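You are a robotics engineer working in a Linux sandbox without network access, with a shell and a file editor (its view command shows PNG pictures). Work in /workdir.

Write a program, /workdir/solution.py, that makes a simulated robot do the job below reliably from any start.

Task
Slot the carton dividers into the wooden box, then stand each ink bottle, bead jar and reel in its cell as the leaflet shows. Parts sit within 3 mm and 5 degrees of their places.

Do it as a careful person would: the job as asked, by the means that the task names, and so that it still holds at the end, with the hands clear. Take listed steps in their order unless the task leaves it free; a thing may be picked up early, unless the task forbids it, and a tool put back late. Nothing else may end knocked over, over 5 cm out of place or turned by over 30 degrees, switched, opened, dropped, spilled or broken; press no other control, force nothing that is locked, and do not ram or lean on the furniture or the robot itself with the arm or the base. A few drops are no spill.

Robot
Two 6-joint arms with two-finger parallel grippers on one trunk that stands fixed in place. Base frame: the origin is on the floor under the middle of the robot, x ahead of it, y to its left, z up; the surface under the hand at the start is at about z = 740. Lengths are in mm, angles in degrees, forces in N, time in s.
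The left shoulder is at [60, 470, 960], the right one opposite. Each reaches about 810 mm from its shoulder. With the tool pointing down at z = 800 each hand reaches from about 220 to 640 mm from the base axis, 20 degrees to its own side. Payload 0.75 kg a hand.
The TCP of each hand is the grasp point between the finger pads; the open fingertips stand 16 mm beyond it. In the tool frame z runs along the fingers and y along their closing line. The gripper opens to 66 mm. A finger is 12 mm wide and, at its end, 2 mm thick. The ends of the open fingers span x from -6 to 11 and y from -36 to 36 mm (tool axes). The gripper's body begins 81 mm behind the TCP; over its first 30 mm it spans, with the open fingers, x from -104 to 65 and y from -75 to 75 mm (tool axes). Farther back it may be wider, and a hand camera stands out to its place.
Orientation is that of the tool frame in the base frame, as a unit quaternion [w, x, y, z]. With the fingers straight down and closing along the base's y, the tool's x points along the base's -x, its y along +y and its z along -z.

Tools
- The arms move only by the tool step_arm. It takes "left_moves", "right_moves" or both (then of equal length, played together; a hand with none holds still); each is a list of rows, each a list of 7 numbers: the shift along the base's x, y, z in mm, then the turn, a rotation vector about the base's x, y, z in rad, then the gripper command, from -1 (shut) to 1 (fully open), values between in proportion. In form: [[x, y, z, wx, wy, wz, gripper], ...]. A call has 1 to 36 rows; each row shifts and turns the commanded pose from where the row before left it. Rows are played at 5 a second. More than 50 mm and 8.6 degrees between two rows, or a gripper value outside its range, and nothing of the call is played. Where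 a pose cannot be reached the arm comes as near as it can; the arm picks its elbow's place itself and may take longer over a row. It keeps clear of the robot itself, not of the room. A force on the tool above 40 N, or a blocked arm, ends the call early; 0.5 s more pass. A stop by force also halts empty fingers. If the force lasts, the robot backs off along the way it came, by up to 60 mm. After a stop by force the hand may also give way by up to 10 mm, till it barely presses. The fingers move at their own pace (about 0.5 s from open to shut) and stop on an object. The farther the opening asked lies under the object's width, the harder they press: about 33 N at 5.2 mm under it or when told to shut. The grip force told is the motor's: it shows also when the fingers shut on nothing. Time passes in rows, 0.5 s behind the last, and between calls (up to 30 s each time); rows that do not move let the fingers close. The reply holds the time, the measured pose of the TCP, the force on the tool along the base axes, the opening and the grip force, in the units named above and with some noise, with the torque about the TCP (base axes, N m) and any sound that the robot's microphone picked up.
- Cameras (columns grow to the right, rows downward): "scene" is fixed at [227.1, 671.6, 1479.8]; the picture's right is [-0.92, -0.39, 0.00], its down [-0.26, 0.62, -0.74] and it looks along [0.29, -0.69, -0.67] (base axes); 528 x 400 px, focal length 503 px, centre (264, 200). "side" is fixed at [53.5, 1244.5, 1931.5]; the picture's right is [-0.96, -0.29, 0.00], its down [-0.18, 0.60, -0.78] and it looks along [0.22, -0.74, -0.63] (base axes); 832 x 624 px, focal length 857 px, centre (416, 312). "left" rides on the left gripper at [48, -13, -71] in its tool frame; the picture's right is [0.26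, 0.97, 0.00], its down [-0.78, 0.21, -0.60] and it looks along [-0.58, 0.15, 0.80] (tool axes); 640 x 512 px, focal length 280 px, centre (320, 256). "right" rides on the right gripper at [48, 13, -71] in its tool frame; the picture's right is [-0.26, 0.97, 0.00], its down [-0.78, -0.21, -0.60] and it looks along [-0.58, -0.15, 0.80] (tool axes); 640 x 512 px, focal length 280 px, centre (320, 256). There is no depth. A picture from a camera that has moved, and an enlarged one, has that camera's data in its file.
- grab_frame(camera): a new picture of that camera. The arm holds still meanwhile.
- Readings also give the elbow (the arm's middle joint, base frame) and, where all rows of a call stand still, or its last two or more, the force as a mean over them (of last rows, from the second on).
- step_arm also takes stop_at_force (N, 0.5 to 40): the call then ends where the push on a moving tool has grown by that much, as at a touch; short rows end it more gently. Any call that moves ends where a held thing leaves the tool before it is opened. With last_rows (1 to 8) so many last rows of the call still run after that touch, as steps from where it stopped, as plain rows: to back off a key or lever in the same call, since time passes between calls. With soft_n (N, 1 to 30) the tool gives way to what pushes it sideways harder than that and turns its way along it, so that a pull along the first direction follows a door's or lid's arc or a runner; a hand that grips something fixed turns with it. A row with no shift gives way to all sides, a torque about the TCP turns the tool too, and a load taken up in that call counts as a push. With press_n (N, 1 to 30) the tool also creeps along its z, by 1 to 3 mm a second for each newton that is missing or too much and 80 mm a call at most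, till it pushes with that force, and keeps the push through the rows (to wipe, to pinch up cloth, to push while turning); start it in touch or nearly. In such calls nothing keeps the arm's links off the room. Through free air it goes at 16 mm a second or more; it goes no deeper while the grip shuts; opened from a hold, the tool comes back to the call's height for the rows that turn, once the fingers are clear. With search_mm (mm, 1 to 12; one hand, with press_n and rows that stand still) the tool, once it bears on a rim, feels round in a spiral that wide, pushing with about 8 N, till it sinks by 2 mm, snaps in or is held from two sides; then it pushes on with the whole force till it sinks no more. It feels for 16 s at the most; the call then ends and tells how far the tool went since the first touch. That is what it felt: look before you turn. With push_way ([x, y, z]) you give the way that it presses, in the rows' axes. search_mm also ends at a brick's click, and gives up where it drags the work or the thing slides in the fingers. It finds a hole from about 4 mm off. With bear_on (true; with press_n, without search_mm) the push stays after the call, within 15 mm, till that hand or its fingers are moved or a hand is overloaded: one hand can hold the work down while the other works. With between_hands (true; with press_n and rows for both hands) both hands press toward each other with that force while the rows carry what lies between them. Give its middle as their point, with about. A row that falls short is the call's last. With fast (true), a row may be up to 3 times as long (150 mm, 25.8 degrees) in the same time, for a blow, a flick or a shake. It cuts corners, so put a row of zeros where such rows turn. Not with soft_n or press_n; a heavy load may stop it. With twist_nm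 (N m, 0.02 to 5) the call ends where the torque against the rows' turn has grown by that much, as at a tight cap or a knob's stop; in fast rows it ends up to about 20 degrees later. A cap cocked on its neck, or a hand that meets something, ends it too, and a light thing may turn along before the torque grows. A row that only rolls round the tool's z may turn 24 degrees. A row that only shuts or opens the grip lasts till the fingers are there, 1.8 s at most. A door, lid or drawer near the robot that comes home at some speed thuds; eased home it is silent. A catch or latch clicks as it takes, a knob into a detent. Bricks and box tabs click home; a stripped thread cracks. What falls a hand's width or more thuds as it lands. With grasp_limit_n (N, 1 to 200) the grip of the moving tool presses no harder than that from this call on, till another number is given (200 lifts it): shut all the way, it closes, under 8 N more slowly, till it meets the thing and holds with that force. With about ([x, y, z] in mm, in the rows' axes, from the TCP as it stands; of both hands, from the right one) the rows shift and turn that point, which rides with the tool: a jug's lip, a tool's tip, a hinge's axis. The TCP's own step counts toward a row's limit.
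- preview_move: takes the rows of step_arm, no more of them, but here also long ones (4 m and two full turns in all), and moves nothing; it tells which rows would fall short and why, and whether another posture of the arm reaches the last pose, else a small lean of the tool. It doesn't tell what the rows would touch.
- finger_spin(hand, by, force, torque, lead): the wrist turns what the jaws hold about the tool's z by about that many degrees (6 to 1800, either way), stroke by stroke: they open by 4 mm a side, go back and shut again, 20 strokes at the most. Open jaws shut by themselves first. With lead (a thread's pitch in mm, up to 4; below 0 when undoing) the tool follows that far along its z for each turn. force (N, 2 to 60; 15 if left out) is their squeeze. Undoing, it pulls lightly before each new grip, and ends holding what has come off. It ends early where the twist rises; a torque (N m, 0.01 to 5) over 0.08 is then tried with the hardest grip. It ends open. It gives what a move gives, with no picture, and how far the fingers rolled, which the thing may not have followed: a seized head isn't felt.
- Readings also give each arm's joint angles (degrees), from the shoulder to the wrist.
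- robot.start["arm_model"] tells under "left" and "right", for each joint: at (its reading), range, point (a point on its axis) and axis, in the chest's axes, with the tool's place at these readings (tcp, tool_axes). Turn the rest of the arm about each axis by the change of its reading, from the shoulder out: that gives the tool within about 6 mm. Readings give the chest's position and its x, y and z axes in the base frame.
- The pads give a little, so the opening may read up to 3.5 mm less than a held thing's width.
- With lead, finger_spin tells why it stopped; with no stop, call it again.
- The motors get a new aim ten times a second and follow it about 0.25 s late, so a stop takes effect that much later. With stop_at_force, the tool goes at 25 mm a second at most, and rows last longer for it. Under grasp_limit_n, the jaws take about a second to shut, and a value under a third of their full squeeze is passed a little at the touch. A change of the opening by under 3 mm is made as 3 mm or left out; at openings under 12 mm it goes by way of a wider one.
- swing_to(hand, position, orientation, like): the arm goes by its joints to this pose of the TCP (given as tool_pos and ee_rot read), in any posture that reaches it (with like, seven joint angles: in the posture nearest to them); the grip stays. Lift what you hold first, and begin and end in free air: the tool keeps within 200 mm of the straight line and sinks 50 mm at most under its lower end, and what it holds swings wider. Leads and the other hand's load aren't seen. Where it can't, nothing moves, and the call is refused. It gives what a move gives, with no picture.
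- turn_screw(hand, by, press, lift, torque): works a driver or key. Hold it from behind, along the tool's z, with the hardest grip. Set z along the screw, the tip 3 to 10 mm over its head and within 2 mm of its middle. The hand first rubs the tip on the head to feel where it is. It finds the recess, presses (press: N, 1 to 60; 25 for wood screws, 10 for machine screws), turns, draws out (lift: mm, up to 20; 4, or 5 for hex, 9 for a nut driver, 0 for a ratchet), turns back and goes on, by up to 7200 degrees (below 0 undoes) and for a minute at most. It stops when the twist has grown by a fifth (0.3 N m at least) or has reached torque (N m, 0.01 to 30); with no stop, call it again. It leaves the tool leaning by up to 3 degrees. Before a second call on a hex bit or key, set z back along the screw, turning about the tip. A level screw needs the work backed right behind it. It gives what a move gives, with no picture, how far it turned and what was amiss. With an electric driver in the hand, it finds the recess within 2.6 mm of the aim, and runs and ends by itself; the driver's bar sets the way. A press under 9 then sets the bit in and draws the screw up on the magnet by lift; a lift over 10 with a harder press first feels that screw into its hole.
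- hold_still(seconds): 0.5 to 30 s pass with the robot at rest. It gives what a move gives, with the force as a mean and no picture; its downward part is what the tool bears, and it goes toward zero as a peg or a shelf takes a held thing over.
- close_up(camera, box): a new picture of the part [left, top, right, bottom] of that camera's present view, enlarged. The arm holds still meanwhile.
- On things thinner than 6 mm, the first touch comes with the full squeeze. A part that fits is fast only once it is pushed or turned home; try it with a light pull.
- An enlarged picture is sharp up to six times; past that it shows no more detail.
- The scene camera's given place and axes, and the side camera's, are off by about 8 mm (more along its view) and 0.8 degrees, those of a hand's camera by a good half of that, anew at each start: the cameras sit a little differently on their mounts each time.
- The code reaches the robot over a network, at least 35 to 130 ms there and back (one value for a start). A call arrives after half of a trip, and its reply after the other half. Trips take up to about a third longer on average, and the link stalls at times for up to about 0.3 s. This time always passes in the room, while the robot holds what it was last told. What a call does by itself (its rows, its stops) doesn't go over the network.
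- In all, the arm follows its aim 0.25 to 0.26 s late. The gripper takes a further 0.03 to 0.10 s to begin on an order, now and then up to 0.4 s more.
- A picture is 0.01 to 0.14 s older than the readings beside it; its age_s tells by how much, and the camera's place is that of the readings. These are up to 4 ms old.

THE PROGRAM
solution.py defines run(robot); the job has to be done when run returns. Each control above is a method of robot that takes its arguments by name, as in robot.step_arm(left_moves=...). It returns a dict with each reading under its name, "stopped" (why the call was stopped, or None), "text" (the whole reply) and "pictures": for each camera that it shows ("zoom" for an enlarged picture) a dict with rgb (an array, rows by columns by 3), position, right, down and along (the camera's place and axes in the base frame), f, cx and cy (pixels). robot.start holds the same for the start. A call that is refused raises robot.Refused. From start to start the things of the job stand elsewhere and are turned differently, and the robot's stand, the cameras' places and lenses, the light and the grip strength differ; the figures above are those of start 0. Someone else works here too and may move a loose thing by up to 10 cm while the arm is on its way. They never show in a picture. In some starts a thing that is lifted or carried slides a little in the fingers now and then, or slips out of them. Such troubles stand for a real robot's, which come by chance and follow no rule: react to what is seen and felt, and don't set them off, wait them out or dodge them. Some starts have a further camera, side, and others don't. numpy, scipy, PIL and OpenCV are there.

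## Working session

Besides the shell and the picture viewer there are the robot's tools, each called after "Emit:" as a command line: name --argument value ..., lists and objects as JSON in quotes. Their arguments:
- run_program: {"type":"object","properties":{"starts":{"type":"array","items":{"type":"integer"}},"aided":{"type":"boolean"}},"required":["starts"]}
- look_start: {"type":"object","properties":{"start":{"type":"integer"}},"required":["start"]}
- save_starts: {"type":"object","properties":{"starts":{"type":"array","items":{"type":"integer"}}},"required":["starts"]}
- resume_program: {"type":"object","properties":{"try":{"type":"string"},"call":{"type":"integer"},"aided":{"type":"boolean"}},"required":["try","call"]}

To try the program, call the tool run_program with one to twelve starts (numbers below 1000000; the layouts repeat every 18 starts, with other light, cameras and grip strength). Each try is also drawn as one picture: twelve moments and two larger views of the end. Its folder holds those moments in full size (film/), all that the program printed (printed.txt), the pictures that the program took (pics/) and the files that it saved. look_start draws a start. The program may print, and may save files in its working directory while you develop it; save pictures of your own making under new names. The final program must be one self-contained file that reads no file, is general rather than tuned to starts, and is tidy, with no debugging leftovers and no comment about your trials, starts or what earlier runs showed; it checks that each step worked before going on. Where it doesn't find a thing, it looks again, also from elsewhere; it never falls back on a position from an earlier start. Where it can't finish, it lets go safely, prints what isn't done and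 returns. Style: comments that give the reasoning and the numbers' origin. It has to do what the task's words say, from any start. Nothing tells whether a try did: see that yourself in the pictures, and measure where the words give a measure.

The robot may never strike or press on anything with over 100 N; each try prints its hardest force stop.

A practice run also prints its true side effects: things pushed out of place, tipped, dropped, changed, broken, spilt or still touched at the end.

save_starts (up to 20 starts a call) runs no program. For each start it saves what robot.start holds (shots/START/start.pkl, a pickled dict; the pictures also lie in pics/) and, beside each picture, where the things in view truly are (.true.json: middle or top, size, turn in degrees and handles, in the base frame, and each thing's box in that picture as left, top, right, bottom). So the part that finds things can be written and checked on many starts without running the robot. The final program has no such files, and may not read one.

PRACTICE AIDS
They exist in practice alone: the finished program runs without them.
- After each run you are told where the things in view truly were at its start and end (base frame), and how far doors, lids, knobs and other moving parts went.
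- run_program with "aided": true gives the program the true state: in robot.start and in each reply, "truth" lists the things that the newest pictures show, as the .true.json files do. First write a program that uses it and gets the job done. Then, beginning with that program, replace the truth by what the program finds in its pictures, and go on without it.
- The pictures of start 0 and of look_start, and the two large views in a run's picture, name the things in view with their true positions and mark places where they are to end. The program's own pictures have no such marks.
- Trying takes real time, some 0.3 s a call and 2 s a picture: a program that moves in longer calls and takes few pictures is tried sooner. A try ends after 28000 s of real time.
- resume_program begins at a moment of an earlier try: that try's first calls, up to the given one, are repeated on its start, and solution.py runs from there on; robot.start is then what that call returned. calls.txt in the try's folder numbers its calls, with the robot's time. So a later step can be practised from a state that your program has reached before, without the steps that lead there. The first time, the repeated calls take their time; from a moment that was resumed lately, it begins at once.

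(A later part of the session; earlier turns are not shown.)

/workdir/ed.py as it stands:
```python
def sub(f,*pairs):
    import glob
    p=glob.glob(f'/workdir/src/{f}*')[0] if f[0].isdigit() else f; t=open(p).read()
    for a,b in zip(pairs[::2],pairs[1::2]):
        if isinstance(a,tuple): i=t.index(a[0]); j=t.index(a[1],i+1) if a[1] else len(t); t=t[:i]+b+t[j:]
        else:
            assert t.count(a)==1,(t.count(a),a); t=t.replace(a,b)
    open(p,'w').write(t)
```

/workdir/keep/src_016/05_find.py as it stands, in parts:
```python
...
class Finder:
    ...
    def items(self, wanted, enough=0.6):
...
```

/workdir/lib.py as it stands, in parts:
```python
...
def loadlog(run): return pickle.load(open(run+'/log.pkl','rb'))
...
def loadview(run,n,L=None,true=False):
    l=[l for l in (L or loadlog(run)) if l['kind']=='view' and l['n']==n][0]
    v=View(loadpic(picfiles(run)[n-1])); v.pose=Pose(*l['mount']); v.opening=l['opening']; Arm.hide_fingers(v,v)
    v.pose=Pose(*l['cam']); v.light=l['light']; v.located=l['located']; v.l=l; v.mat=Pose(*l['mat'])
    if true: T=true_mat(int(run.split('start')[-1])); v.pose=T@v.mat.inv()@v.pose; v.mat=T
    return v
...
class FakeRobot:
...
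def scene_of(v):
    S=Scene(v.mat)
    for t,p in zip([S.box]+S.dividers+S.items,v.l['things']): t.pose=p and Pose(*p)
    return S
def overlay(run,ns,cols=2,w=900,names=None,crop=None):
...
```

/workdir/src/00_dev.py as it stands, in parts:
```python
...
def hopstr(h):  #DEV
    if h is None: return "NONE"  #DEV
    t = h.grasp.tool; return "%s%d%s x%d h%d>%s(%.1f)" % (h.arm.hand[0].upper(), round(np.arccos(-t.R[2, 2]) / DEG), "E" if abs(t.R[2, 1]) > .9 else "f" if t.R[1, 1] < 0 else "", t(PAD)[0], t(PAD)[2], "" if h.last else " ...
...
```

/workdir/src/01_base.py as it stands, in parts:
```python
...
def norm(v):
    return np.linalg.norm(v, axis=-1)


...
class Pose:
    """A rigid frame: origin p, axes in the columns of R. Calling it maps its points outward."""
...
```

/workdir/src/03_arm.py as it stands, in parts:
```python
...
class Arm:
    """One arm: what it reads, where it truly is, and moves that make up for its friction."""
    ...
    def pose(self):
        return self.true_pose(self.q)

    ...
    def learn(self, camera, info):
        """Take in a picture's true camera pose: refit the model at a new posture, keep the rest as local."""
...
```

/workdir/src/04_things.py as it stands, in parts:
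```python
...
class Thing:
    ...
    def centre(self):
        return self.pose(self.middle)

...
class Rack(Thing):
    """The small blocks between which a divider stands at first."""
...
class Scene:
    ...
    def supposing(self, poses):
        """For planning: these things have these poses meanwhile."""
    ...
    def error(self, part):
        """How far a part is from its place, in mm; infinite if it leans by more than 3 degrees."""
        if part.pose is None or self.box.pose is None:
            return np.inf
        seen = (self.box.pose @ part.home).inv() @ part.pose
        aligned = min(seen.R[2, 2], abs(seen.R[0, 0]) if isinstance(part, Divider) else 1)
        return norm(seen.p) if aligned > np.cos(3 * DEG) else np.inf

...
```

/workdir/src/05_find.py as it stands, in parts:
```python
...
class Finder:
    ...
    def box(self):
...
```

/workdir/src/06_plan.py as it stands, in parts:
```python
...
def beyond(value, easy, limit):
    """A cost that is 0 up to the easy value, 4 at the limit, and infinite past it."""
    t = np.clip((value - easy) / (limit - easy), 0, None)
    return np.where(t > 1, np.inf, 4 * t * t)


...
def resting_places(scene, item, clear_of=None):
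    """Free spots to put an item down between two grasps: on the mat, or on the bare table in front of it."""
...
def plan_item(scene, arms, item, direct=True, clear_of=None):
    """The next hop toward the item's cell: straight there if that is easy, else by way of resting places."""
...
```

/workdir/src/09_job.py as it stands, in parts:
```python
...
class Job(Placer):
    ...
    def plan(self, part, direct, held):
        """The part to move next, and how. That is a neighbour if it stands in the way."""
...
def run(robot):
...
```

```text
                                                                                                                                                                                                                                                                                                                                                                                                                                                                                                                                                                                                                                                                                                                                                                                                                                                                                                                                                                                                                                                                                                                                                                                                                                                                                                                                                                                                                                                                                                                                                                                                                                                                                                                                                                                                                                                                                                                         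                                                                                                                                                                                                                                                                                                                                                                                                                                                                                                                                                                                                                                                  
All parts are in place.

start 181: the program ran to its end; ended at 1049 s after 786 calls; force stops 0; side effects: none; picture: runs/023_start181/film.png
truly, at the start (base frame, mm): long divider middle [565.0, 295.0, 760.0], turned -90.0 degrees; long divider middle [605.0, 295.0, 760.0], turned -90.0 degrees; short divider middle [445.0, 295.0, 760.0], turned -90.0 degrees; short divider middle [485.0, 295.0, 760.0], turned -90.0 degrees; short divider middle [525.0, 295.0, 760.0], turned -90.0 degrees; red ink bottle middle [650.0, -119.0, 778.0], turned -6.0 degrees; yellow ink bottle middle [317.0, 88.0, 769.0], turned 128.0 degrees; green ink bottle middle [684.0, -220.0, 778.0], turned 99.0 degrees; blue ink bottle middle [747.0, -274.0, 756.0], turned 89.0 degrees; pink bead jar middle [428.0, -206.0, 772.0], turned 17.0 degrees; teal bead jar middle [636.0, 75.0, 772.0], turned 101.0 degrees; purple bead jar middle [524.0, -183.0, 772.0], turned 24.0 degrees; orange bead jar middle [580.0, -125.0, 772.0], turned -90.0 degrees; white thread reel middle [637.0, -33.0, 775.0], turned -70.0 degrees; brown thread reel middle [656.0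, 25.0, 775.0], turned -100.0 degrees; grey thread reel middle [522.0, -281.0, 775.0], turned 74.0 degrees
truly, at the end (base frame, mm): long divider middle [504.0, 35.0, 765.0], turned -90.0 degrees; long divider middle [549.0, 35.0, 765.0], turned -90.0 degrees; short divider middle [526.0, 80.0, 765.0], turned 0.0 degrees; short divider middle [526.0, 35.0, 765.0], turned 0.0 degrees; short divider middle [526.0, -10.0, 765.0], turned 180.0 degrees; red ink bottle middle [572.0, 104.0, 783.0], turned 138.0 degrees; yellow ink bottle middle [571.0, 58.0, 783.0], turned 26.0 degrees; green ink bottle middle [571.0, 11.0, 783.0], turned 86.0 degrees; blue ink bottle middle [571.0, -33.0, 783.0], turned 171.0 degrees; pink bead jar middle [527.0, 102.0, 777.0], turned 135.0 degrees; teal bead jar middle [527.0, 57.0, 777.0], turned 155.0 degrees; purple bead jar middle [526.0, 13.0, 777.0], turned 126.0 degrees; orange bead jar middle [526.0, -33.0, 777.0], turned -48.0 degrees; white thread reel middle [482.0, 103.0, 780.0], turned -46.0 degrees; brown thread reel middle [481.0, 57.0, 780.0], turned -82.0 degrees; grey thread reel middle [482.0, 12.0, 780.0], turned -154.0 degrees
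                                                                                                                                                                                                                                                                                                                                                                                                                                                                                                                                                                                                                                                                                                                                                                                                                                                                                                                                                                                                                                                                                                                                                                                                                                                                                                                                                                                                                                                                                                                                                                                                                                                                                                                                                                                                                                                                                                                                                                                                                                                                                                                                                                                                                                                                                                                                                                                                                                                                                                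                                                                           
All parts are in place.

start 182: the program ran to its end; ended at 1149 s after 777 calls; force stops 0; side effects: none; picture: runs/023_start182/film.png
truly, at the start (base frame, mm): long divider middle [565.0, 345.0, 760.0], turned -90.0 degrees; long divider middle [605.0, 345.0, 760.0], turned -90.0 degrees; short divider middle [445.0, 345.0, 760.0], turned -90.0 degrees; short divider middle [485.0, 345.0, 760.0], turned -90.0 degrees; short divider middle [525.0, 345.0, 760.0], turned -90.0 degrees; red ink bottle middle [669.0, -140.0, 778.0], turned -46.0 degrees; yellow ink bottle middle [340.0, -92.0, 756.0], turned 87.0 degrees; green ink bottle middle [625.0, -333.0, 756.0], turned -180.0 degrees; blue ink bottle middle [610.0, -225.0, 778.0], turned -92.0 degrees; pink bead jar middle [466.0, -279.0, 772.0], turned 48.0 degrees; teal bead jar middle [500.0, -118.0, 772.0], turned -18.0 degrees; purple bead jar middle [631.0, 108.0, 772.0], turned 16.0 degrees; orange bead jar middle [631.0, 216.0, 772.0], turned -155.0 degrees; white thread reel middle [556.0, -61.0, 775.0], turned 87.0 degrees; brown thread reel middle [670.0, 34.0, 775.0], turned 131.0 degrees; grey thread reel middle [539.0, -262.0, 775.0], turned 33.0 degrees
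truly, at the end (base frame, mm): long divider middle [547.0, 85.0, 765.0], turned 90.0 degrees; long divider middle [502.0, 85.0, 765.0], turned -90.0 degrees; short divider middle [525.0, 130.0, 765.0], turned 0.0 degrees; short divider middle [525.0, 84.0, 765.0], turned 0.0 degrees; short divider middle [524.0, 40.0, 765.0], turned 0.0 degrees; red ink bottle middle [569.0, 152.0, 783.0], turned -166.0 degrees; yellow ink bottle middle [571.0, 108.0, 783.0], turned -153.0 degrees; green ink bottle middle [569.0, 62.0, 783.0], turned -123.0 degrees; blue ink bottle middle [570.0, 17.0, 783.0], turned -20.0 degrees; pink bead jar middle [525.0, 152.0, 777.0], turned 170.0 degrees; teal bead jar middle [525.0, 107.0, 777.0], turned 49.0 degrees; purple bead jar middle [525.0, 61.0, 777.0], turned -16.0 degrees; orange bead jar middle [525.0, 16.0, 777.0], turned 153.0 degrees; white thread reel middle [480.0, 151.0, 780.0], turned 51.0 degrees; brown thread reel middle [479.0, 106.0, 780.0], turned 106.0 degrees; grey thread reel middle [480.0, 62.0, 780.0], turned 139.0 degrees
                                                                                                                                                                                                                                                                                                                                                                                                                                                                                                                                                                                                                                                                                                                                                                                                                                                                                                                                                                                                                                                                                                                                                                                                                                                                                                                                                     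                                                                                                                                                                                                                                                                                                                                                                                                                                                                                                                                                                                                                                                                                                                                                                                                                                                                                                                                                                                                                                                                                                                                                                                                                      
All parts are in place.

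start 183: the program ran to its end; ended at 1243 s after 910 calls; force stops 0; side effects: none; picture: runs/023_start183/film.png
truly, at the start (base frame, mm): long divider middle [565.0, 245.0, 760.0], turned -90.0 degrees; long divider middle [605.0, 245.0, 760.0], turned -90.0 degrees; short divider middle [445.0, 245.0, 760.0], turned -90.0 degrees; short divider middle [485.0, 245.0, 760.0], turned -90.0 degrees; short divider middle [525.0, 245.0, 760.0], turned -90.0 degrees; red ink bottle middle [634.0, -244.0, 778.0], turned -15.0 degrees; yellow ink bottle middle [351.0, -138.0, 756.0], turned 87.0 degrees; green ink bottle middle [569.0, -440.0, 756.0], turned -180.0 degrees; blue ink bottle middle [509.0, -365.0, 778.0], turned -109.0 degrees; pink bead jar middle [343.0, -285.0, 757.0], turned 92.0 degrees; teal bead jar middle [672.0, -145.0, 772.0], turned 135.0 degrees; purple bead jar middle [510.0, -237.0, 772.0], turned -90.0 degrees; orange bead jar middle [658.0, 116.0, 772.0], turned 60.0 degrees; white thread reel middle [659.0, -78.0, 775.0], turned 58.0 degrees; brown thread reel middle [510.0, -175.0, 775.0], turned -90.0 degrees; grey thread reel middle [654.0, -366.0, 775.0], turned 155.0 degrees
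truly, at the end (base frame, mm): long divider middle [548.0, -15.0, 765.0], turned -90.0 degrees; long divider middle [503.0, -14.0, 765.0], turned -90.0 degrees; short divider middle [525.0, 31.0, 765.0], turned 0.0 degrees; short divider middle [526.0, -15.0, 765.0], turned 0.0 degrees; short divider middle [525.0, -59.0, 765.0], turned 0.0 degrees; red ink bottle middle [572.0, 54.0, 783.0], turned -59.0 degrees; yellow ink bottle middle [571.0, 8.0, 783.0], turned 28.0 degrees; green ink bottle middle [570.0, -37.0, 783.0], turned 3.0 degrees; blue ink bottle middle [570.0, -82.0, 783.0], turned -146.0 degrees; pink bead jar middle [525.0, 53.0, 777.0], turned 9.0 degrees; teal bead jar middle [525.0, 8.0, 777.0], turned 101.0 degrees; purple bead jar middle [526.0, -37.0, 777.0], turned -108.0 degrees; orange bead jar middle [525.0, -81.0, 777.0], turned 91.0 degrees; white thread reel middle [481.0, 53.0, 780.0], turned 84.0 degrees; brown thread reel middle [480.0, 8.0, 780.0], turned -60.0 degrees; grey thread reel middle [481.0, -36.0, 780.0], turned -163.0 degrees
                                                                                                                                                                                                                                                                                                                                                                                                                                                                                                                                                                                                                                                                                                                                                                                                                                                                                                                                                                                                                                                                                                                                                                                                                                                                                                                                                          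                                                                                                                                                                                                                                                                                                                                                                                                                                                                                                                                                                                                                                                                                                                                                                                                                                                                                                                                                                                                                                                                                                                                                                                                                 
All parts are in place.
```

```bash
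cd /workdir; cp -r src keep/src_023; for s in 170 171 172 173 174 175 176 177 179 181 182 183; do echo $s; grep -E 'While|!!|No way|errors|lost: \[.+\] \[' runs/023_start$s/printed.txt | cut -c1-150 | uniq | head -30; done
```

```text
170
   !! [422.2, 298] ['stopped in row 11 (left hand): the held thing left the tool; the commanded pose is now the measured one']
While bringing the yellow bottle: the yellow bottle slipped out of the left hand.
While bringing the teal jar: the teal jar is not where it was.
681/460 p183 found; lost: ['teal jar'] [0.9 0.89 0.77 0.79 0.83 0.68 0.81 0.83 0.87 0.91 0.7 0.88]
   !! [961.1, 580] ['stopped in row 10 (left hand): the held thing left the tool; the commanded pose is now the measured one']
While bringing the teal jar: the yellow bottle slipped out of the left hand.
1882/1045 p371 errors [0.03 0.71 0.27 0.45 0.36 0.72 151.16 0.79 0.61 0.74 123.35 0.87 1.15 1.2 0.49 0.92 1.18] [-19.66 0.32 -0.25] [0.0 0.0 0.21]
2106/1159 p411 errors [0.04 0.64 0.28 0.54 0.53 158.89 150.52 1.0 0.46 0.86 1.49 1.01 1.13 1.25 0.42 0.93 1.13] [-19.68 0.42 -0.25] [0.0 0.0 0.21]
2196/1227 p437 errors [0.16 0.66 0.31 0.32 0.49 0.32 1.09 0.99 0.48 0.96 1.54 1.05 1.16 1.26 0.43 0.9 1.16] [-19.64 0.41 -0.26] [0.0 0.0 0.19]
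171
900/699 p265 errors [0.45 0.7 0.17 0.42 0.36 1.02 0.72 0.56 0.79 0.69 0.69 0.85 0.7 1.37 0.63 0.84 1.51] [-19.82 0.12 -0.2] [0.0 0.0 -0.35]
172
50/40 p16 found; lost: ['pink jar', 'teal jar'] [0.93 0.89 0.75 0.85 0.56 0.61 0.75 0.85 0.81 0.9 0.76 0.89]
   !! [575.7, 394] ['stopped in row 8 (left hand): the held thing left the tool; the commanded pose is now the measured one']
While bringing the red bottle: the red bottle slipped out of the left hand.
While bringing the teal jar: the teal jar does not go into its cell.
1077/758 p296 errors [0.23 0.27 0.34 0.51 0.24 0.77 1.04 0.61 1.24 0.7 0.87 0.65 1.0 0.63 0.31 1.02 0.29] [-19.78 0.07 -0.24] [0.0 0.0 -0.24]
173
50/40 p16 found; lost: ['teal jar'] [0.89 0.91 0.87 0.79 0.8 0.61 0.79 0.86 0.83 0.86 0.68 0.93]
While bringing the green bottle: the green bottle is not where it was.
No way to move the green bottle just now.
1017/726 p284 errors [0.21 0.16 0.4 0.45 0.45 0.73 0.61 inf 0.9 1.02 1.32 1.23 0.83 0.58 0.44 0.78 1.26] [-19.72 0.39 -0.19] [0.0 0.0 -0.58]
No way to move the green bottle just now.
1059/734 p288 errors [0.15 0.02 0.36 0.46 0.43 0.71 0.71 inf 0.94 1.17 1.4 1.24 0.86 0.63 0.42 0.89 1.67] [-19.68 0.37 -0.2] [0.0 0.0 -0.54]
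No way to move the green bottle just now.
1101/742 p292 errors [0.16 0.04 0.45 0.44 0.42 0.71 0.82 inf 0.92 1.23 1.41 1.27 0.89 0.64 0.44 0.9 1.55] [-19.69 0.37 -0.2] [0.0 0.0 -0.53]
No way to move the green bottle just now.
1142/750 p296 errors [0.1 0.03 0.38 0.49 0.46 0.75 0.88 inf 0.92 1.3 1.44 1.26 0.95 0.69 0.47 0.87 1.44] [-19.68 0.37 -0.2] [0.0 0.0 -0.55]
174
While bringing the long divider: the right hand missed the long divider.
978/746 p284 errors [0.1 0.41 0.28 0.37 0.39 0.24 1.56 1.2 1.23 0.7 0.6 1.17 0.55 0.55 0.75 0.65 1.04] [-19.06 1.04 -0.2] [0.0 0.0 -0.05]
175
While bringing the green bottle: the green bottle is not where it was.
1044/730 p264 errors [0.17 0.2 0.41 0.53 0.36 2.11 0.79 0.88 1.01 0.99 0.97 1.02 0.84 0.52 0.72 1.21 0.44] [-19.4 0.3 -0.24] [0.0 0.0 0.02]
1098/771 p279 errors [0.19 0.19 0.42 0.54 0.36 1.5 1.29 0.87 1.08 1.04 1.11 1.11 0.94 0.59 0.68 1.23 0.43] [-19.42 0.31 -0.25] [0.0 0.0 0.02]
176
1084/750 p277 errors [0.08 0.01 0.34 0.33 0.28 0.78 0.69 0.5 1.11 0.61 0.63 0.8 0.95 0.94 0.49 0.75 0.82] [-20.12 -0.11 -0.23] [0.0 0.0 -0.03]
177
While bringing the teal jar: the teal jar is not where it was.
854/648 p253 errors [0.14 0.04 0.27 0.36 0.39 1.05 1.56 0.72 1.14 0.49 0.74 1.3 0.8 0.26 0.71 0.25 0.71] [-19.31 0.77 -0.19] [0.0 0.0 -0.09]
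179
950/678 p276 errors [0.15 0.24 0.29 0.49 0.42 0.78 0.99 0.51 0.68 0.75 1.1 1.2 0.61 0.85 0.62 0.66 0.46] [-20.69 1.25 -0.23] [0.0 0.0 -0.99]
181
While bringing the short divider: the divider does not go into its grooves.
1049/786 p311 errors [0.18 0.05 0.22 0.33 0.21 0.86 0.68 1.21 0.54 0.92 1.28 1.09 0.93 0.93 0.45 0.77 0.41] [-19.29 0.15 -0.2] [0.0 0.0 -0.02]
182
49/40 p16 found; lost: ['black reel'] [0.95 0.9 0.72 0.84 0.84 0.8 0.75 0.86 0.9 0.96 0.81 0.4]
1149/777 p296 errors [0.04 0.1 0.47 0.39 0.14 1.65 1.22 0.83 0.75 0.68 0.59 1.13 1.15 1.14 1.25 0.86 0.81] [-19.35 0.06 -0.25] [0.0 0.0 -0.09]
183
While bringing the white reel: the right hand does not get to its place.
1243/910 p323 errors [0.17 0.25 0.31 0.46 0.23 1.37 0.82 1.14 0.45 0.62 1.01 0.99 0.83 0.46 0.67 0.79 0.51] [-19.73 1.07 -0.24] [0.0 0.0 0.0]
```

```bash
cd /workdir && grep -E 'While|No way|found|behind|p[0-9]+ \w+ \w+ [LR]' runs/023_start170/printed.txt | cut -c1-130 | sed -n '7,90p'
```

```text
252/168 p69 short divider L35 x0 h17>(4.8)
308/216 p92 short divider L30 x0 h17>(0.8)
342/232 p97 short divider L24 x1 h23>(1.0)
365/267 p119 behind? brown reel 9.37 4.59 10.83
365/267 p119 brown reel R48 x0 h41>450,-165(11.0)
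402/285 p124 yellow bottle L36f x0 h50>(0.5)
While bringing the yellow bottle: the yellow bottle slipped out of the left hand.
434/305 p128 found; lost: [] [0.9 0.89 0.77 0.79 0.83 0.68 0.81 0.83 0.87 0.91 0.7 0.88]
434/305 p128 yellow bottle R60 x0 h25>500,-325(14.6)
472/321 p133 yellow bottle R36f x0 h50>(0.9)
528/359 p146 green bottle R32f x0 h50>(0.3)
568/386 p157 red bottle R46 x0 h54>(4.3)
615/421 p168 blue bottle R24f x0 h50>(0.1)
658/448 p179 teal jar R36 x0 h36>(2.4)
While bringing the teal jar: the teal jar is not where it was.
681/460 p183 found; lost: ['teal jar'] [0.9 0.89 0.77 0.79 0.83 0.68 0.81 0.83 0.87 0.91 0.7 0.88]
724/487 p195 found; lost: [] [0.9 0.89 0.77 0.79 0.83 0.7 0.81 0.83 0.87 0.91 0.7 0.88]
724/487 p195 yellow bottle L36 x0 h50>510,155(7.8)
775/504 p200 yellow bottle L0 x0 h50>510,155(7.0)
825/525 p205 yellow bottle L0 x0 h50>510,155(7.0)
875/546 p210 yellow bottle L0 x0 h50>510,155(7.0)
923/567 p215 yellow bottle L0 x0 h50>510,155(7.0)
While bringing the teal jar: the yellow bottle slipped out of the left hand.
968/585 p219 found; lost: [] [0.9 0.88 0.77 0.79 0.83 0.7 0.81 0.83 0.87 0.91 0.7 0.88]
968/585 p219 yellow bottle L0 x0 h50>510,155(7.0)
1011/601 p224 yellow bottle L0 x0 h50>510,155(7.0)
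1054/618 p229 yellow bottle L0 x0 h50>510,155(7.0)
1098/636 p234 yellow bottle L0 x0 h50>510,155(7.0)
1142/656 p239 yellow bottle L0 x0 h50>510,155(7.0)
1190/674 p244 yellow bottle L0 x0 h50>510,155(7.0)
1231/690 p249 yellow bottle L0 x0 h50>510,155(7.0)
1264/706 p254 yellow bottle L0 x0 h50>510,155(7.0)
1301/722 p259 yellow bottle L0 x0 h50>510,155(7.0)
1343/738 p264 yellow bottle L0 x0 h50>510,155(7.0)
1385/754 p269 yellow bottle L0 x0 h50>510,155(7.0)
1432/771 p274 yellow bottle L0 x0 h50>510,155(7.0)
1479/788 p279 yellow bottle L0 x0 h50>510,155(7.0)
1525/805 p284 yellow bottle L0 x0 h50>510,155(7.0)
1571/821 p289 purple jar R20f x0 h36>(0.2)
1616/850 p300 pink jar R36f x0 h36>(1.2)
1668/881 p313 orange jar R12 x0 h36>(0.1)
1707/910 p324 brown reel R20f x0 h41>(0.1)
1746/939 p335 grey reel R12 x0 h41>(0.1)
1785/970 p345 white reel R32 x0 h41>(1.4)
1831/1007 p356 black reel R12 x0 h41>(0.1)
1882/1045 p371 yellow bottle L40f x0 h50>(0.7)
1919/1074 p382 yellow bottle L40f x0 h50>510,155(7.7)
1972/1093 p387 red bottle L28f x0 h50>440,145(6.8)
2026/1111 p392 teal jar L52 x0 h43>590,155(23.3)
2063/1128 p397 teal jar L49 x0 h43>(8.3)
2106/1159 p411 yellow bottle L36f x0 h50>(0.5)
2144/1188 p422 red bottle L28f x0 h50>(0.2)
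```

```bash
cd /workdir && cat src/06_plan.py
```

```text
# ---------------------------------------------------------------- planning

CRUISE = MAT_Z + FLOOR + 58 + 20    # nothing travels lower than 20 mm over a bottle in the box
GAPE = 7.0                          # room between each finger and the thing it is about to take
LET_GO = 3.5                        # and the thing that it has let go
PLATE = np.array([180.0, 833.0])    # x of the front and z of the top of the plate that the arms stand on
REGRASP, HAND_OVER = 6.0, 3.0       # what one more pick and place, or a change of hands, weighs against a poor posture

# Points all over the gripper's body and over one finger.
BODY_POINTS = np.concatenate([list(itertools.product(*[np.linspace(a, b, int((b - a) / 22) + 2) for a, b in block.T]))
                              for block in BODY])
_back = np.array([0, 3, 6, 10, 14, 19, 25, 32, 40, 50, 62.0])      # from the fingertip
FINGER_POINTS = np.concatenate([
    np.c_[np.maximum(-2.04 - 0.364 * _back, -24) * (1 - t) + (7.74 + 0.197 * _back) * t, y, 15.4 - _back]
    for t in (0, 0.33, 0.67, 1) for y in (0.102 * _back, 2.04 + 0.446 * _back)])


def finger_points(opening):
    return np.concatenate([on_finger(FINGER_POINTS, side, opening) for side in (-1, 1)])


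def beyond(value, easy, limit):
    """A cost that is 0 up to the easy value, 4 at the limit, and infinite past it."""
    t = np.clip((value - easy) / (limit - easy), 0, None)
    return np.where(t > 1, np.inf, 4 * t * t)


def posture_cost(arm, tool):
    """Keeps off the joints' ends, and off a stretched arm and a straight wrist, where the arm is erratic."""
    q, actual = (np.moveaxis(joints(tool), -1, 0) / DEG for joints in (arm.rough_joints, arm.actual_joints))
    shoulder = np.maximum(q[1], actual[1])      # it can be sent to 70 degrees and sags on; its end stop is at 72
    return (np.maximum(beyond(q[2] - STRAIGHT / DEG, 42, 16), 1.1 * beyond(shoulder, 55, 70.8)) + beyond(q[2], 140, 165)
            + beyond(np.abs(q[3]), 80, 150) + 1.5 * beyond(q[4], 35, 8) + beyond(q[4], 105, 123)
            + beyond(np.abs(q[5]), 160, 172))


def plate_cost(arm, q):
    """Reckoned by the readings, which put the gripper's body up to 25 mm from where it is."""
    return beyond(norm((arm.chain.forward(q)(BODY_POINTS)[:, ::2] - PLATE).clip(0)).min(), 55, 28)


def room_cost(scene, arm, tool, opening, *but):
    """How tight it is around the hand."""
    fingers, body = tool(finger_points(opening)), tool(BODY_POINTS)
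    return (beyond(scene.distance(fingers, *but).min(), 7, 1.5) + beyond(scene.over_ground(fingers).min(), 5, 1.5)
            + beyond(np.min([scene.distance(body, *but), scene.over_ground(body), scene.off_clutter(body)]), 22, 3)
            + plate_cost(arm, arm.rough_joints(tool)))


def arm_balls(arm, q):
    """Middles and radii of balls that cover the forearm, the hand and what it holds."""
    joints, tool = arm.chain.frames(q + arm.errors[:6])[0] + arm.errors[12:], arm.true_pose(q)
    hand = np.r_[BODY_POINTS, finger_points(arm.opening)[::5]]
    if arm.held:
        hand = np.r_[hand, arm.hold(arm.held.skin)]
    return np.r_[np.linspace(joints[2], joints[3], 8), tool(hand)], np.r_[np.full(8, 45), np.full(len(hand), 3)]


def gap_between(balls, others):
    return (cdist(balls[0], others[0]) - balls[1][:, None] - others[1]).min()


class Grasp:
    """The tool's pose in a thing's frame, the thing's width there, and a cost for its drawbacks."""

    def __init__(self, tool, width, cost=0.0):
        self.tool, self.width, self.cost = tool, width, cost


def grasps_of(thing):
    def grasp(point, lean, flipped, width, cost, axes=np.eye(3)):
        # The camera looks 37 degrees ahead of the fingers, so a flipped, leaning hand sees from above.
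        R = axes @ tool_axes(0, lean * DEG, flipped)
        poor_view = ((min(lean, 50) - 10) / 40) ** 2 if flipped else (min(lean, 50) / 45) ** 2
        return Grasp(Pose(point - R @ PAD, R), width, cost + poor_view)
    if isinstance(thing, Divider):
        # Between the slots, and 5 mm under the top edge, so that the tips stay over the rack's blocks.
        # The very end, from the side, is the last resort for taking it over.
        return ([grasp([x, 0, CARD_HEIGHT - 5], lean, flipped, CARD, (x / 50) ** 2)
                 for x in np.r_[thing.slots[0] - 19, thing.slots[:-1] + PITCH / 2, thing.slots[-1] + 19]
                 for lean in range(0, 46, 5) for flipped in (False, True)]
                + [grasp([8 - thing.half, 0, CARD_HEIGHT / 2], lean, False, CARD, 2 * REGRASP) for lean in (45, 55, 65)])
    top, body = 2 * thing.drums[-1][0], 2 * thing.radius
    return ([grasp(Z * (thing.height - (7.5 if thing.kind == "bottle" else 11)), lean, flipped, top, 0)
             for lean in range(0, 61, 4) for flipped in (False, True)]
            + [grasp(Z * (thing.height - 4), lean, False, top, 1) for lean in range(40, 65, 3)]
            + [grasp(Z * 26, lean, flipped, body, 1.5) for lean in [*range(36, 60, 4), *range(60, 141, 10)] for flipped in (False, True)]
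            # Of one that has fallen into a cell, only an end may stick out.
            + [grasp(Z * height, lean, flipped, width, REGRASP) for flipped in (False, True)
               for height, width, leans in ((thing.height - 8, top, range(70, 131, 10)), (10, body, range(60, 181, 10))) for lean in leans]
            # One that lies crosswise at arm's length, or along a wall, can only be taken by its two ends.
            + [grasp(thing.middle, lean, False, thing.height, REGRASP, rot_y(-np.pi / 2) @ rot_z(side * np.pi / 2))
               for lean in range(0, 55, 3) for side in (-1, 1)])


class Place:
    """A pose for a thing, with the cost of each arm, spin of the thing and grasp for holding it there."""

    def __init__(self, pose, cost=0.0, gape=GAPE, other_hand=None):
        self.pose, self.cost, self.gape, self.other_hand = pose, cost, gape, other_hand

    def tabulate(self, scene, arms, thing, grasps):
        self.scene, self.arms, self.thing, self.grasps = scene, arms, thing, grasps
        lies = abs(self.pose.R[2, 2]) < 0.5
        step = 180 if isinstance(thing, Divider) else 10 if lies else 6
        self.axes = np.array([self.pose.R @ rot_z(spin * DEG) for spin in range(0, 360, step)])
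        # The hand comes straight down, so the fingers have to close along a line that is about level.
        roll = np.abs(np.arcsin(self.axes[:, 2, 1])) / DEG
        usable = (roll < 21) & (self.axes[:, 2, 0] < 0.9) | (np.arange(len(roll)) == 0)
        self.axes, roll = self.axes[usable], roll[usable]
        self.tools = Pose(self.pose.p + np.einsum("sij,gj->sgi", self.axes, [g.tool.p for g in grasps]),
                          self.axes[:, None] @ np.array([g.tool.R for g in grasps]))
        self.table = np.array([np.maximum(*[posture_cost(arm, self.tools.shifted(Z * z)) for z in (0, 60)]) for arm in arms])
        self.table[:, self.tools.R[..., 2, 2] > -0.4] = np.inf
        # Held far from its middle, a lying item may swivel in the fingers.
        self.table += (roll[:, None] / 12) ** 2 + [9 * lies * (abs(g.tool(PAD)[2] - 26) > 6) for g in grasps]
        self.checked = ~np.isfinite(self.table)

    def tool(self, spin, grasp):
        return Pose(self.tools.p[spin, grasp], self.tools.R[spin, grasp])

    def check(self, arm, grasp):
        """Room is dear to work out, so it is only added where a plan leads. Tells whether it was all in."""
        costs, was_in = self.table[arm, :, grasp], True
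        while not self.checked[arm, costs.argmin(), grasp]:
            spin, was_in = costs.argmin(), False
            with self.scene.supposing({self.scene.gripper: self.other_hand}):
                costs[spin] += room_cost(self.scene, self.arms[arm], self.tool(spin, grasp),
                                         self.grasps[grasp].width + 2 * self.gape, self.thing)
            self.checked[arm, spin, grasp] = True
        return was_in

    def best(self, arm, grasp):
        return Pose(self.pose.p, self.axes[self.table[arm, :, grasp].argmin()])


class Meeting(Place):
    """In the air between the shoulders. The hand that brings a divider there should keep to its own side."""

    def __init__(self, scene, arm, cost=0.0):
        super().__init__(Pose([scene.mat.p[0] - 100, arm.errors[13], CRUISE + 45], rot_z(np.pi / 2)), cost)
        self.across = arm.sign * Y

    def tabulate(self, scene, arms, thing, grasps):
        super().tabulate(scene, arms, thing, grasps)
        over = (self.tools.p - self.pose.p) @ self.across + (self.across @ self.tools.R @ BODY_POINTS.T).max(-1)
        self.table += np.clip(over + 30, 0, None) / 12


class Hop:
    """One pick and place: the thing's pose at both ends, spun as the grasp needs it, and the whole plan's cost."""

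    def __init__(self, arm, grasp, gape, start, end, last, cost):
        self.arm, self.grasp, self.gape = arm, grasp, gape
        self.start, self.end, self.last, self.cost = start, end, last, cost


def cost_of(hop):
    return hop.cost if hop else np.inf


def resting_places(scene, item, clear_of=None):
    """Free spots to put an item down between two grasps: on the mat, or on the bare table in front of it."""
    spots = scene.mat(list(itertools.product(range(-230, 71, 10), range(-320, 321, 10), [0])))
    spots[:, 2] = scene.ground(spots)
    room = scene.distance(spots + 4 * Z, item, most=70.0)
    room = np.minimum(room, np.minimum(np.abs(scene.off_mat(spots)) * 1.5, 70))
    cost = beyond(room, 65, 32) / 2 + 0.7 * (scene.off_mat(spots) > 0) + np.abs(spots[:, 1]) / 1000
    if clear_of:
        cost[norm(spots - clear_of.centre) < 180] = np.inf      # as far as a leaning hand reaches back
    places, beds = [], []
    while np.isfinite(cost.min()) and len(places) < 16 + 12 * len(beds):
        best = cost.argmin()
        places.append(Place(Pose(spots[best]), cost[best]))
        side = np.sign(spots[best, 1])
        if not item.stands and room[best] > 50 and beds.count(side) < 3:        # it may be laid down again, turned
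            beds.append(side)
            places += [Place(Pose(spots[best] + Z * item.radius - R @ item.middle, R), cost[best] + 1)
                       for R in map(tipped, range(0, 360, 30))]
        cost[norm(spots - spots[best]) < 65] = np.inf
    return places


def cheapest_hop(scene, arms, thing, places, direct=True):
    """The first hop on the cheapest way from the first place to the last, or None."""
    holder = next((arm for arm in arms if arm.held is thing), None)
    grasps = grasps_of(thing) + ([Grasp(holder.hold.inv(), holder.width)] if holder else [])
    for place in places:
        place.tabulate(scene, arms, thing, grasps)
    if holder:
        places[0].table[:], places[0].checked[:] = np.inf, True
        places[0].table[arms.index(holder), 0, -1] = 0
    own, stay = np.tile([g.cost for g in grasps], len(arms)), np.array([p.cost + REGRASP for p in places])
    costs = np.array([p.table.min(1).ravel() for p in places])
    hops = (costs[:, None] + costs + own).min(2)
    while True:
        hops[0, -1] = hops[0, -1] if direct else np.inf
        to_go = np.r_[np.full(len(places) - 1, np.inf), 0]
        for _ in range(4):
            to_go[:-1] = (hops + stay + to_go)[:-1, 1:].min(1)
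        if not np.isfinite(to_go[0]):
            return None
        way, here, changed = [], 0, set()
        while here < len(places) - 1:
            there = 1 + (hops[here] + stay + to_go)[1:].argmin()
            arm, grasp = divmod((costs[here] + costs[there] + own).argmin(), len(grasps))
            changed |= {i for i in (here, there) if not places[i].check(arm, grasp)}
            way.append((arm, grasp, there))
            here = there
        if not changed:
            arm, grasp, there = way[0]
            return Hop(arms[arm], grasps[grasp], places[0].gape, places[0].best(arm, grasp),
                       places[there].best(arm, grasp), len(way) == 1, to_go[0] - REGRASP)
        for i in changed:
            costs[i] = places[i].table.min(1).ravel()
            hops[i] = hops[:, i] = (costs[i] + costs + own).min(1)


def here_and_home(scene, part):
    return (Place(part.pose, gape=LET_GO if scene.in_box(part.centre) else GAPE),
            Place(scene.box.pose @ part.home, gape=LET_GO))


def plan_item(scene, arms, item, direct=True, clear_of=None):
    """The next hop toward the item's cell: straight there if that is easy, else by way of resting places."""
    here, home = here_and_home(scene, item)
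    if direct and scene.distance(home.pose([item.middle]), item)[0] < item.radius:      # another has fallen in there
        return None
    hop = cheapest_hop(scene, arms, item, [here, home]) if direct else None
    if cost_of(hop) > REGRASP:
        hop = cheapest_hop(scene, arms, item, [here, *resting_places(scene, item, clear_of), home], direct)
    return hop


def plan_making_room(scene, arms, item, direct, cost):
    """One of the fewest neighbours without which the item costs much less, and the hop that puts it aside; or None."""
    def helps(gone):
        with scene.supposing(dict.fromkeys(gone)):
            return cost_of(plan_item(scene, arms, item, direct)) + 2 * REGRASP < cost
    near = sorted((other for other in scene.items if other is not item and other.pose),
                  key=lambda other: -norm(other.centre - item.centre))[-8:]
    aside = {other: plan_item(scene, arms, other, False, item) for other in near}
    gone = [other for other in near if aside[other]]
    if not helps(gone):
        return None
    for other in sorted(gone, key=lambda other: scene.error(other) > IN_CELL):      # rather leave placed and far ones
        if helps(set(gone) - {other}):
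            gone.remove(other)
    return gone[-1], aside[gone[-1]]


def plan_taking_over(scene, taker, divider, pose, other_hand):
    """To slot it in or, if this arm can't, to hand it back for a better grip."""
    here, home = Place(pose, other_hand=other_hand), here_and_home(scene, divider)[1]
    return (cheapest_hop(scene, [taker], divider, [here, home])
            or cheapest_hop(scene, [taker], divider, [here, Meeting(scene, taker, 4 * REGRASP)]))


def plan_divider(scene, arms, divider):
    """Straight to its grooves or, where one arm can't well reach both them and the divider, to the other hand."""
    here, home = here_and_home(scene, divider)
    best = cheapest_hop(scene, arms, divider, [here, home])
    for giver in arms:
        if cost_of(best) > HAND_OVER and giver.partner.held is not divider:
            hop = cheapest_hop(scene, [giver], divider, [here, Meeting(scene, giver)])
            if hop:
                # Only slotting it in needs a good posture: the way to the meeting counts for little.
                onward = plan_taking_over(scene, giver.partner, divider, hop.end, hop.end @ hop.grasp.tool)
                hop.last, hop.cost = False, HAND_OVER + hop.cost / 4 + cost_of(onward)
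                best = hop if hop.cost < cost_of(best) else best
    return best


def viewpoints(scene, arm, target, distance, tilt=20, turn=0):
    """Tool poses that show the target in the free upper part of the picture, and the grid too; best first."""
    found, toward = [], target - arm.chain.shoulder
    for swing, lean in itertools.product(range(-90, 91, 15), range(-20, 45, 8)):
        R = tool_axes(np.arctan2(toward[1], toward[0]) + (turn + swing) * DEG * arm.sign, lean * DEG)
        sight = R @ arm.mount.R @ unit(np.array([0, -0.45, 1]))
        tool = Pose(target - sight * distance - R @ arm.mount.p, R)
        grid = (tool @ arm.mount).local(scene.mat(GRID_AT[::5]))
        x, y = (grid[:, :2] / grid[:, 2:].clip(1)).T
        seen = (grid[:, 2] < 450) & (np.abs(y) < 0.9) & (np.abs(x) < np.where(y < -0.3, 1.1, 0.35))
        cost = (posture_cost(arm, tool) + ((np.arccos(-sight[2]) / DEG - tilt) / 20) ** 2 + (swing / 40) ** 2
                + beyond(seen.sum(), 35, 4) + beyond(tool(BODY_POINTS)[:, 2].min(), CRUISE + 20, CRUISE))
        if np.isfinite(cost) and tool.p[2] > CRUISE + 16 and plate_cost(arm, arm.rough_joints(tool)) < 1:
            found.append((cost, tool))
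    return [tool for _, tool in sorted(found, key=lambda f: f[0])]
```

```bash
cd /workdir && cat >> lib.py <<'E'
def job_at(run,n):
    """The job as it stood at view n, with arms re-learnt from the log."""
    L=loadlog(run); v=loadview(run,n,L); S=scene_of(v); s=int(run.split('start')[-1]); J=Job(FakeRobot(s),S)
    for l in L:
        if l['kind']=='view' and l['n']<=n:
            if not S.racks and all(l['things'][1:6]): S.racks=[Rack(Pose(*p)) for p in l['things'][1:6]]; S.box.home=Pose(*l['things'][0])
            if l.get('by')=='grid':
                a=J.arms[l['hand']=='right']; a.mount=Pose(*l['mount']); a.q=l['q']; a.learn(Pose(*l['cam']),Arm.TRUST*20)
    return J
E
grep -E 'green' runs/023_start173/printed.txt | cut -c1-150 | head; ./py - <<'E'
from lib import *
import time
J=job_at('runs/023_start170',204); S=J.scene
for i in S.items: print(i.name,i.centre.round(),round(S.error(i),1))
teal,yel,red=S.items[5],S.items[1],S.items[0]
for gone in ([],[yel],[red],[S.items[2]],[yel,red]):
    with S.supposing(dict.fromkeys(gone)): print([g.name for g in gone],hopstr(plan_item(S,J.arms,teal)))
print([p.pose.p.round() for p in resting_places(S,teal)])
E
```

```text
557/397 p167 green bottle R120f x0 h26>424,-255L(25.5)
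572/400 p168   refit green bottle True [0.59 -0.05 -0.18] 1.0 58 1.0 1.0
576/403 p169   refit green bottle False [-7.73 0.88 0.17] 0.25 58 0.03 0.05
While bringing the green bottle: the green bottle is not where it was.
No way to move the green bottle just now.
No way to move the green bottle just now.
No way to move the green bottle just now.
No way to move the green bottle just now.
Not in place: green bottle.
red bottle [575.  63. 783.] 0.5
yellow bottle [510. 153. 790.] 150.0
green bottle [575. -27. 783.] 0.5
blue bottle [576. -71. 783.] 0.9
pink jar [ 417. -362.  773.] 439.6
teal jar [653.  14. 772.] 123.6
purple jar [ 515. -227.  773.] 200.3
orange jar [ 548. -153.  773.] 82.6
white reel [ 655. -227.  775.] 336.0
brown reel [ 450. -166.  775.] 187.5
grey reel [ 629. -299.  775.] 307.1
black reel [ 328. -274.  766.] 255.8
[] NONE
['yellow bottle'] L52f x0 h36>(10.7)
['red bottle'] L52 x0 h43>(8.8)
['green bottle'] NONE
['yellow bottle', 'red bottle'] L52 x0 h43>(8.8)
[array([590., 155., 749.]), array([ 450., -275.,  749.]), array([ 540., -305.,  749.]), array([440., 145., 749.]), array([ 620., -165.,  749.]), array([ 590., -245.,  749.]), array([320.,  -5., 740.]), array([350.,  55., 740.]), array([350., -65., 740.]), array([320., 115., 740.]), array([ 320., -125.,  740.]), array([350., 175., 740.]), array([ 350., -185.,  740.]), array([320., 235., 740.]), array([350., 295., 740.]), array([ 490., -135.,  749.])]
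```

```bash
cd /workdir && ./py - <<'E'
from ed import sub
sub('06','''        cost[norm(spots - clear_of.centre) < 180] = np.inf      # as far as a leaning hand reaches back
''','''        cost += 3 * beyond(norm(spots - clear_of.centre), 240, 180)     # a leaning hand reaches 180 mm back
''','''        with scene.supposing(dict.fromkeys(gone)):
''','''        with scene.supposing({other: aside[other].end for other in gone}):
''')
E
./py - <<'E'
from lib import *
import time
for n in (195,205):
    J=job_at('runs/023_start170',n+1); S=J.scene; teal=S.items[5]
    for k in range(5):
        t=time.time(); m,h=J.plan(teal,True,None); print(n,m.name,m.centre.round(),hopstr(h),round(time.time()-t))
        if not h or h.last: break
        m.pose=h.end
J=job_at('runs/023_start173',175); S=J.scene; g=S.items[2]; a=J.arms[1]; print(g.centre,g.pose.R[:,2],a.errors,S.mat.p)
overlay('runs/023_start173',[168,169,170,171],2,700,names=['green'])
E
```

```text
195 yellow bottle [575.  19. 783.] L36 x0 h50>440,155(7.8) 27
195 teal jar [653.  14. 772.] L52f x0 h36>(10.7) 2
205 yellow bottle [509. 155. 778.] L0 x0 h50>440,155(7.0) 25
205 teal jar [653.  14. 772.] L52f x0 h36>(10.7) 1
[ 795.69 -406.42  756.  ] [ 1.    0.03 -0.  ] [ -0.03  -0.01  -0.01   0.09  -0.01   0.06   0.     0.     0.     0.     0.    -0.01 -27.19   0.92  -0.7 ] [520. -60. 749.]
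```

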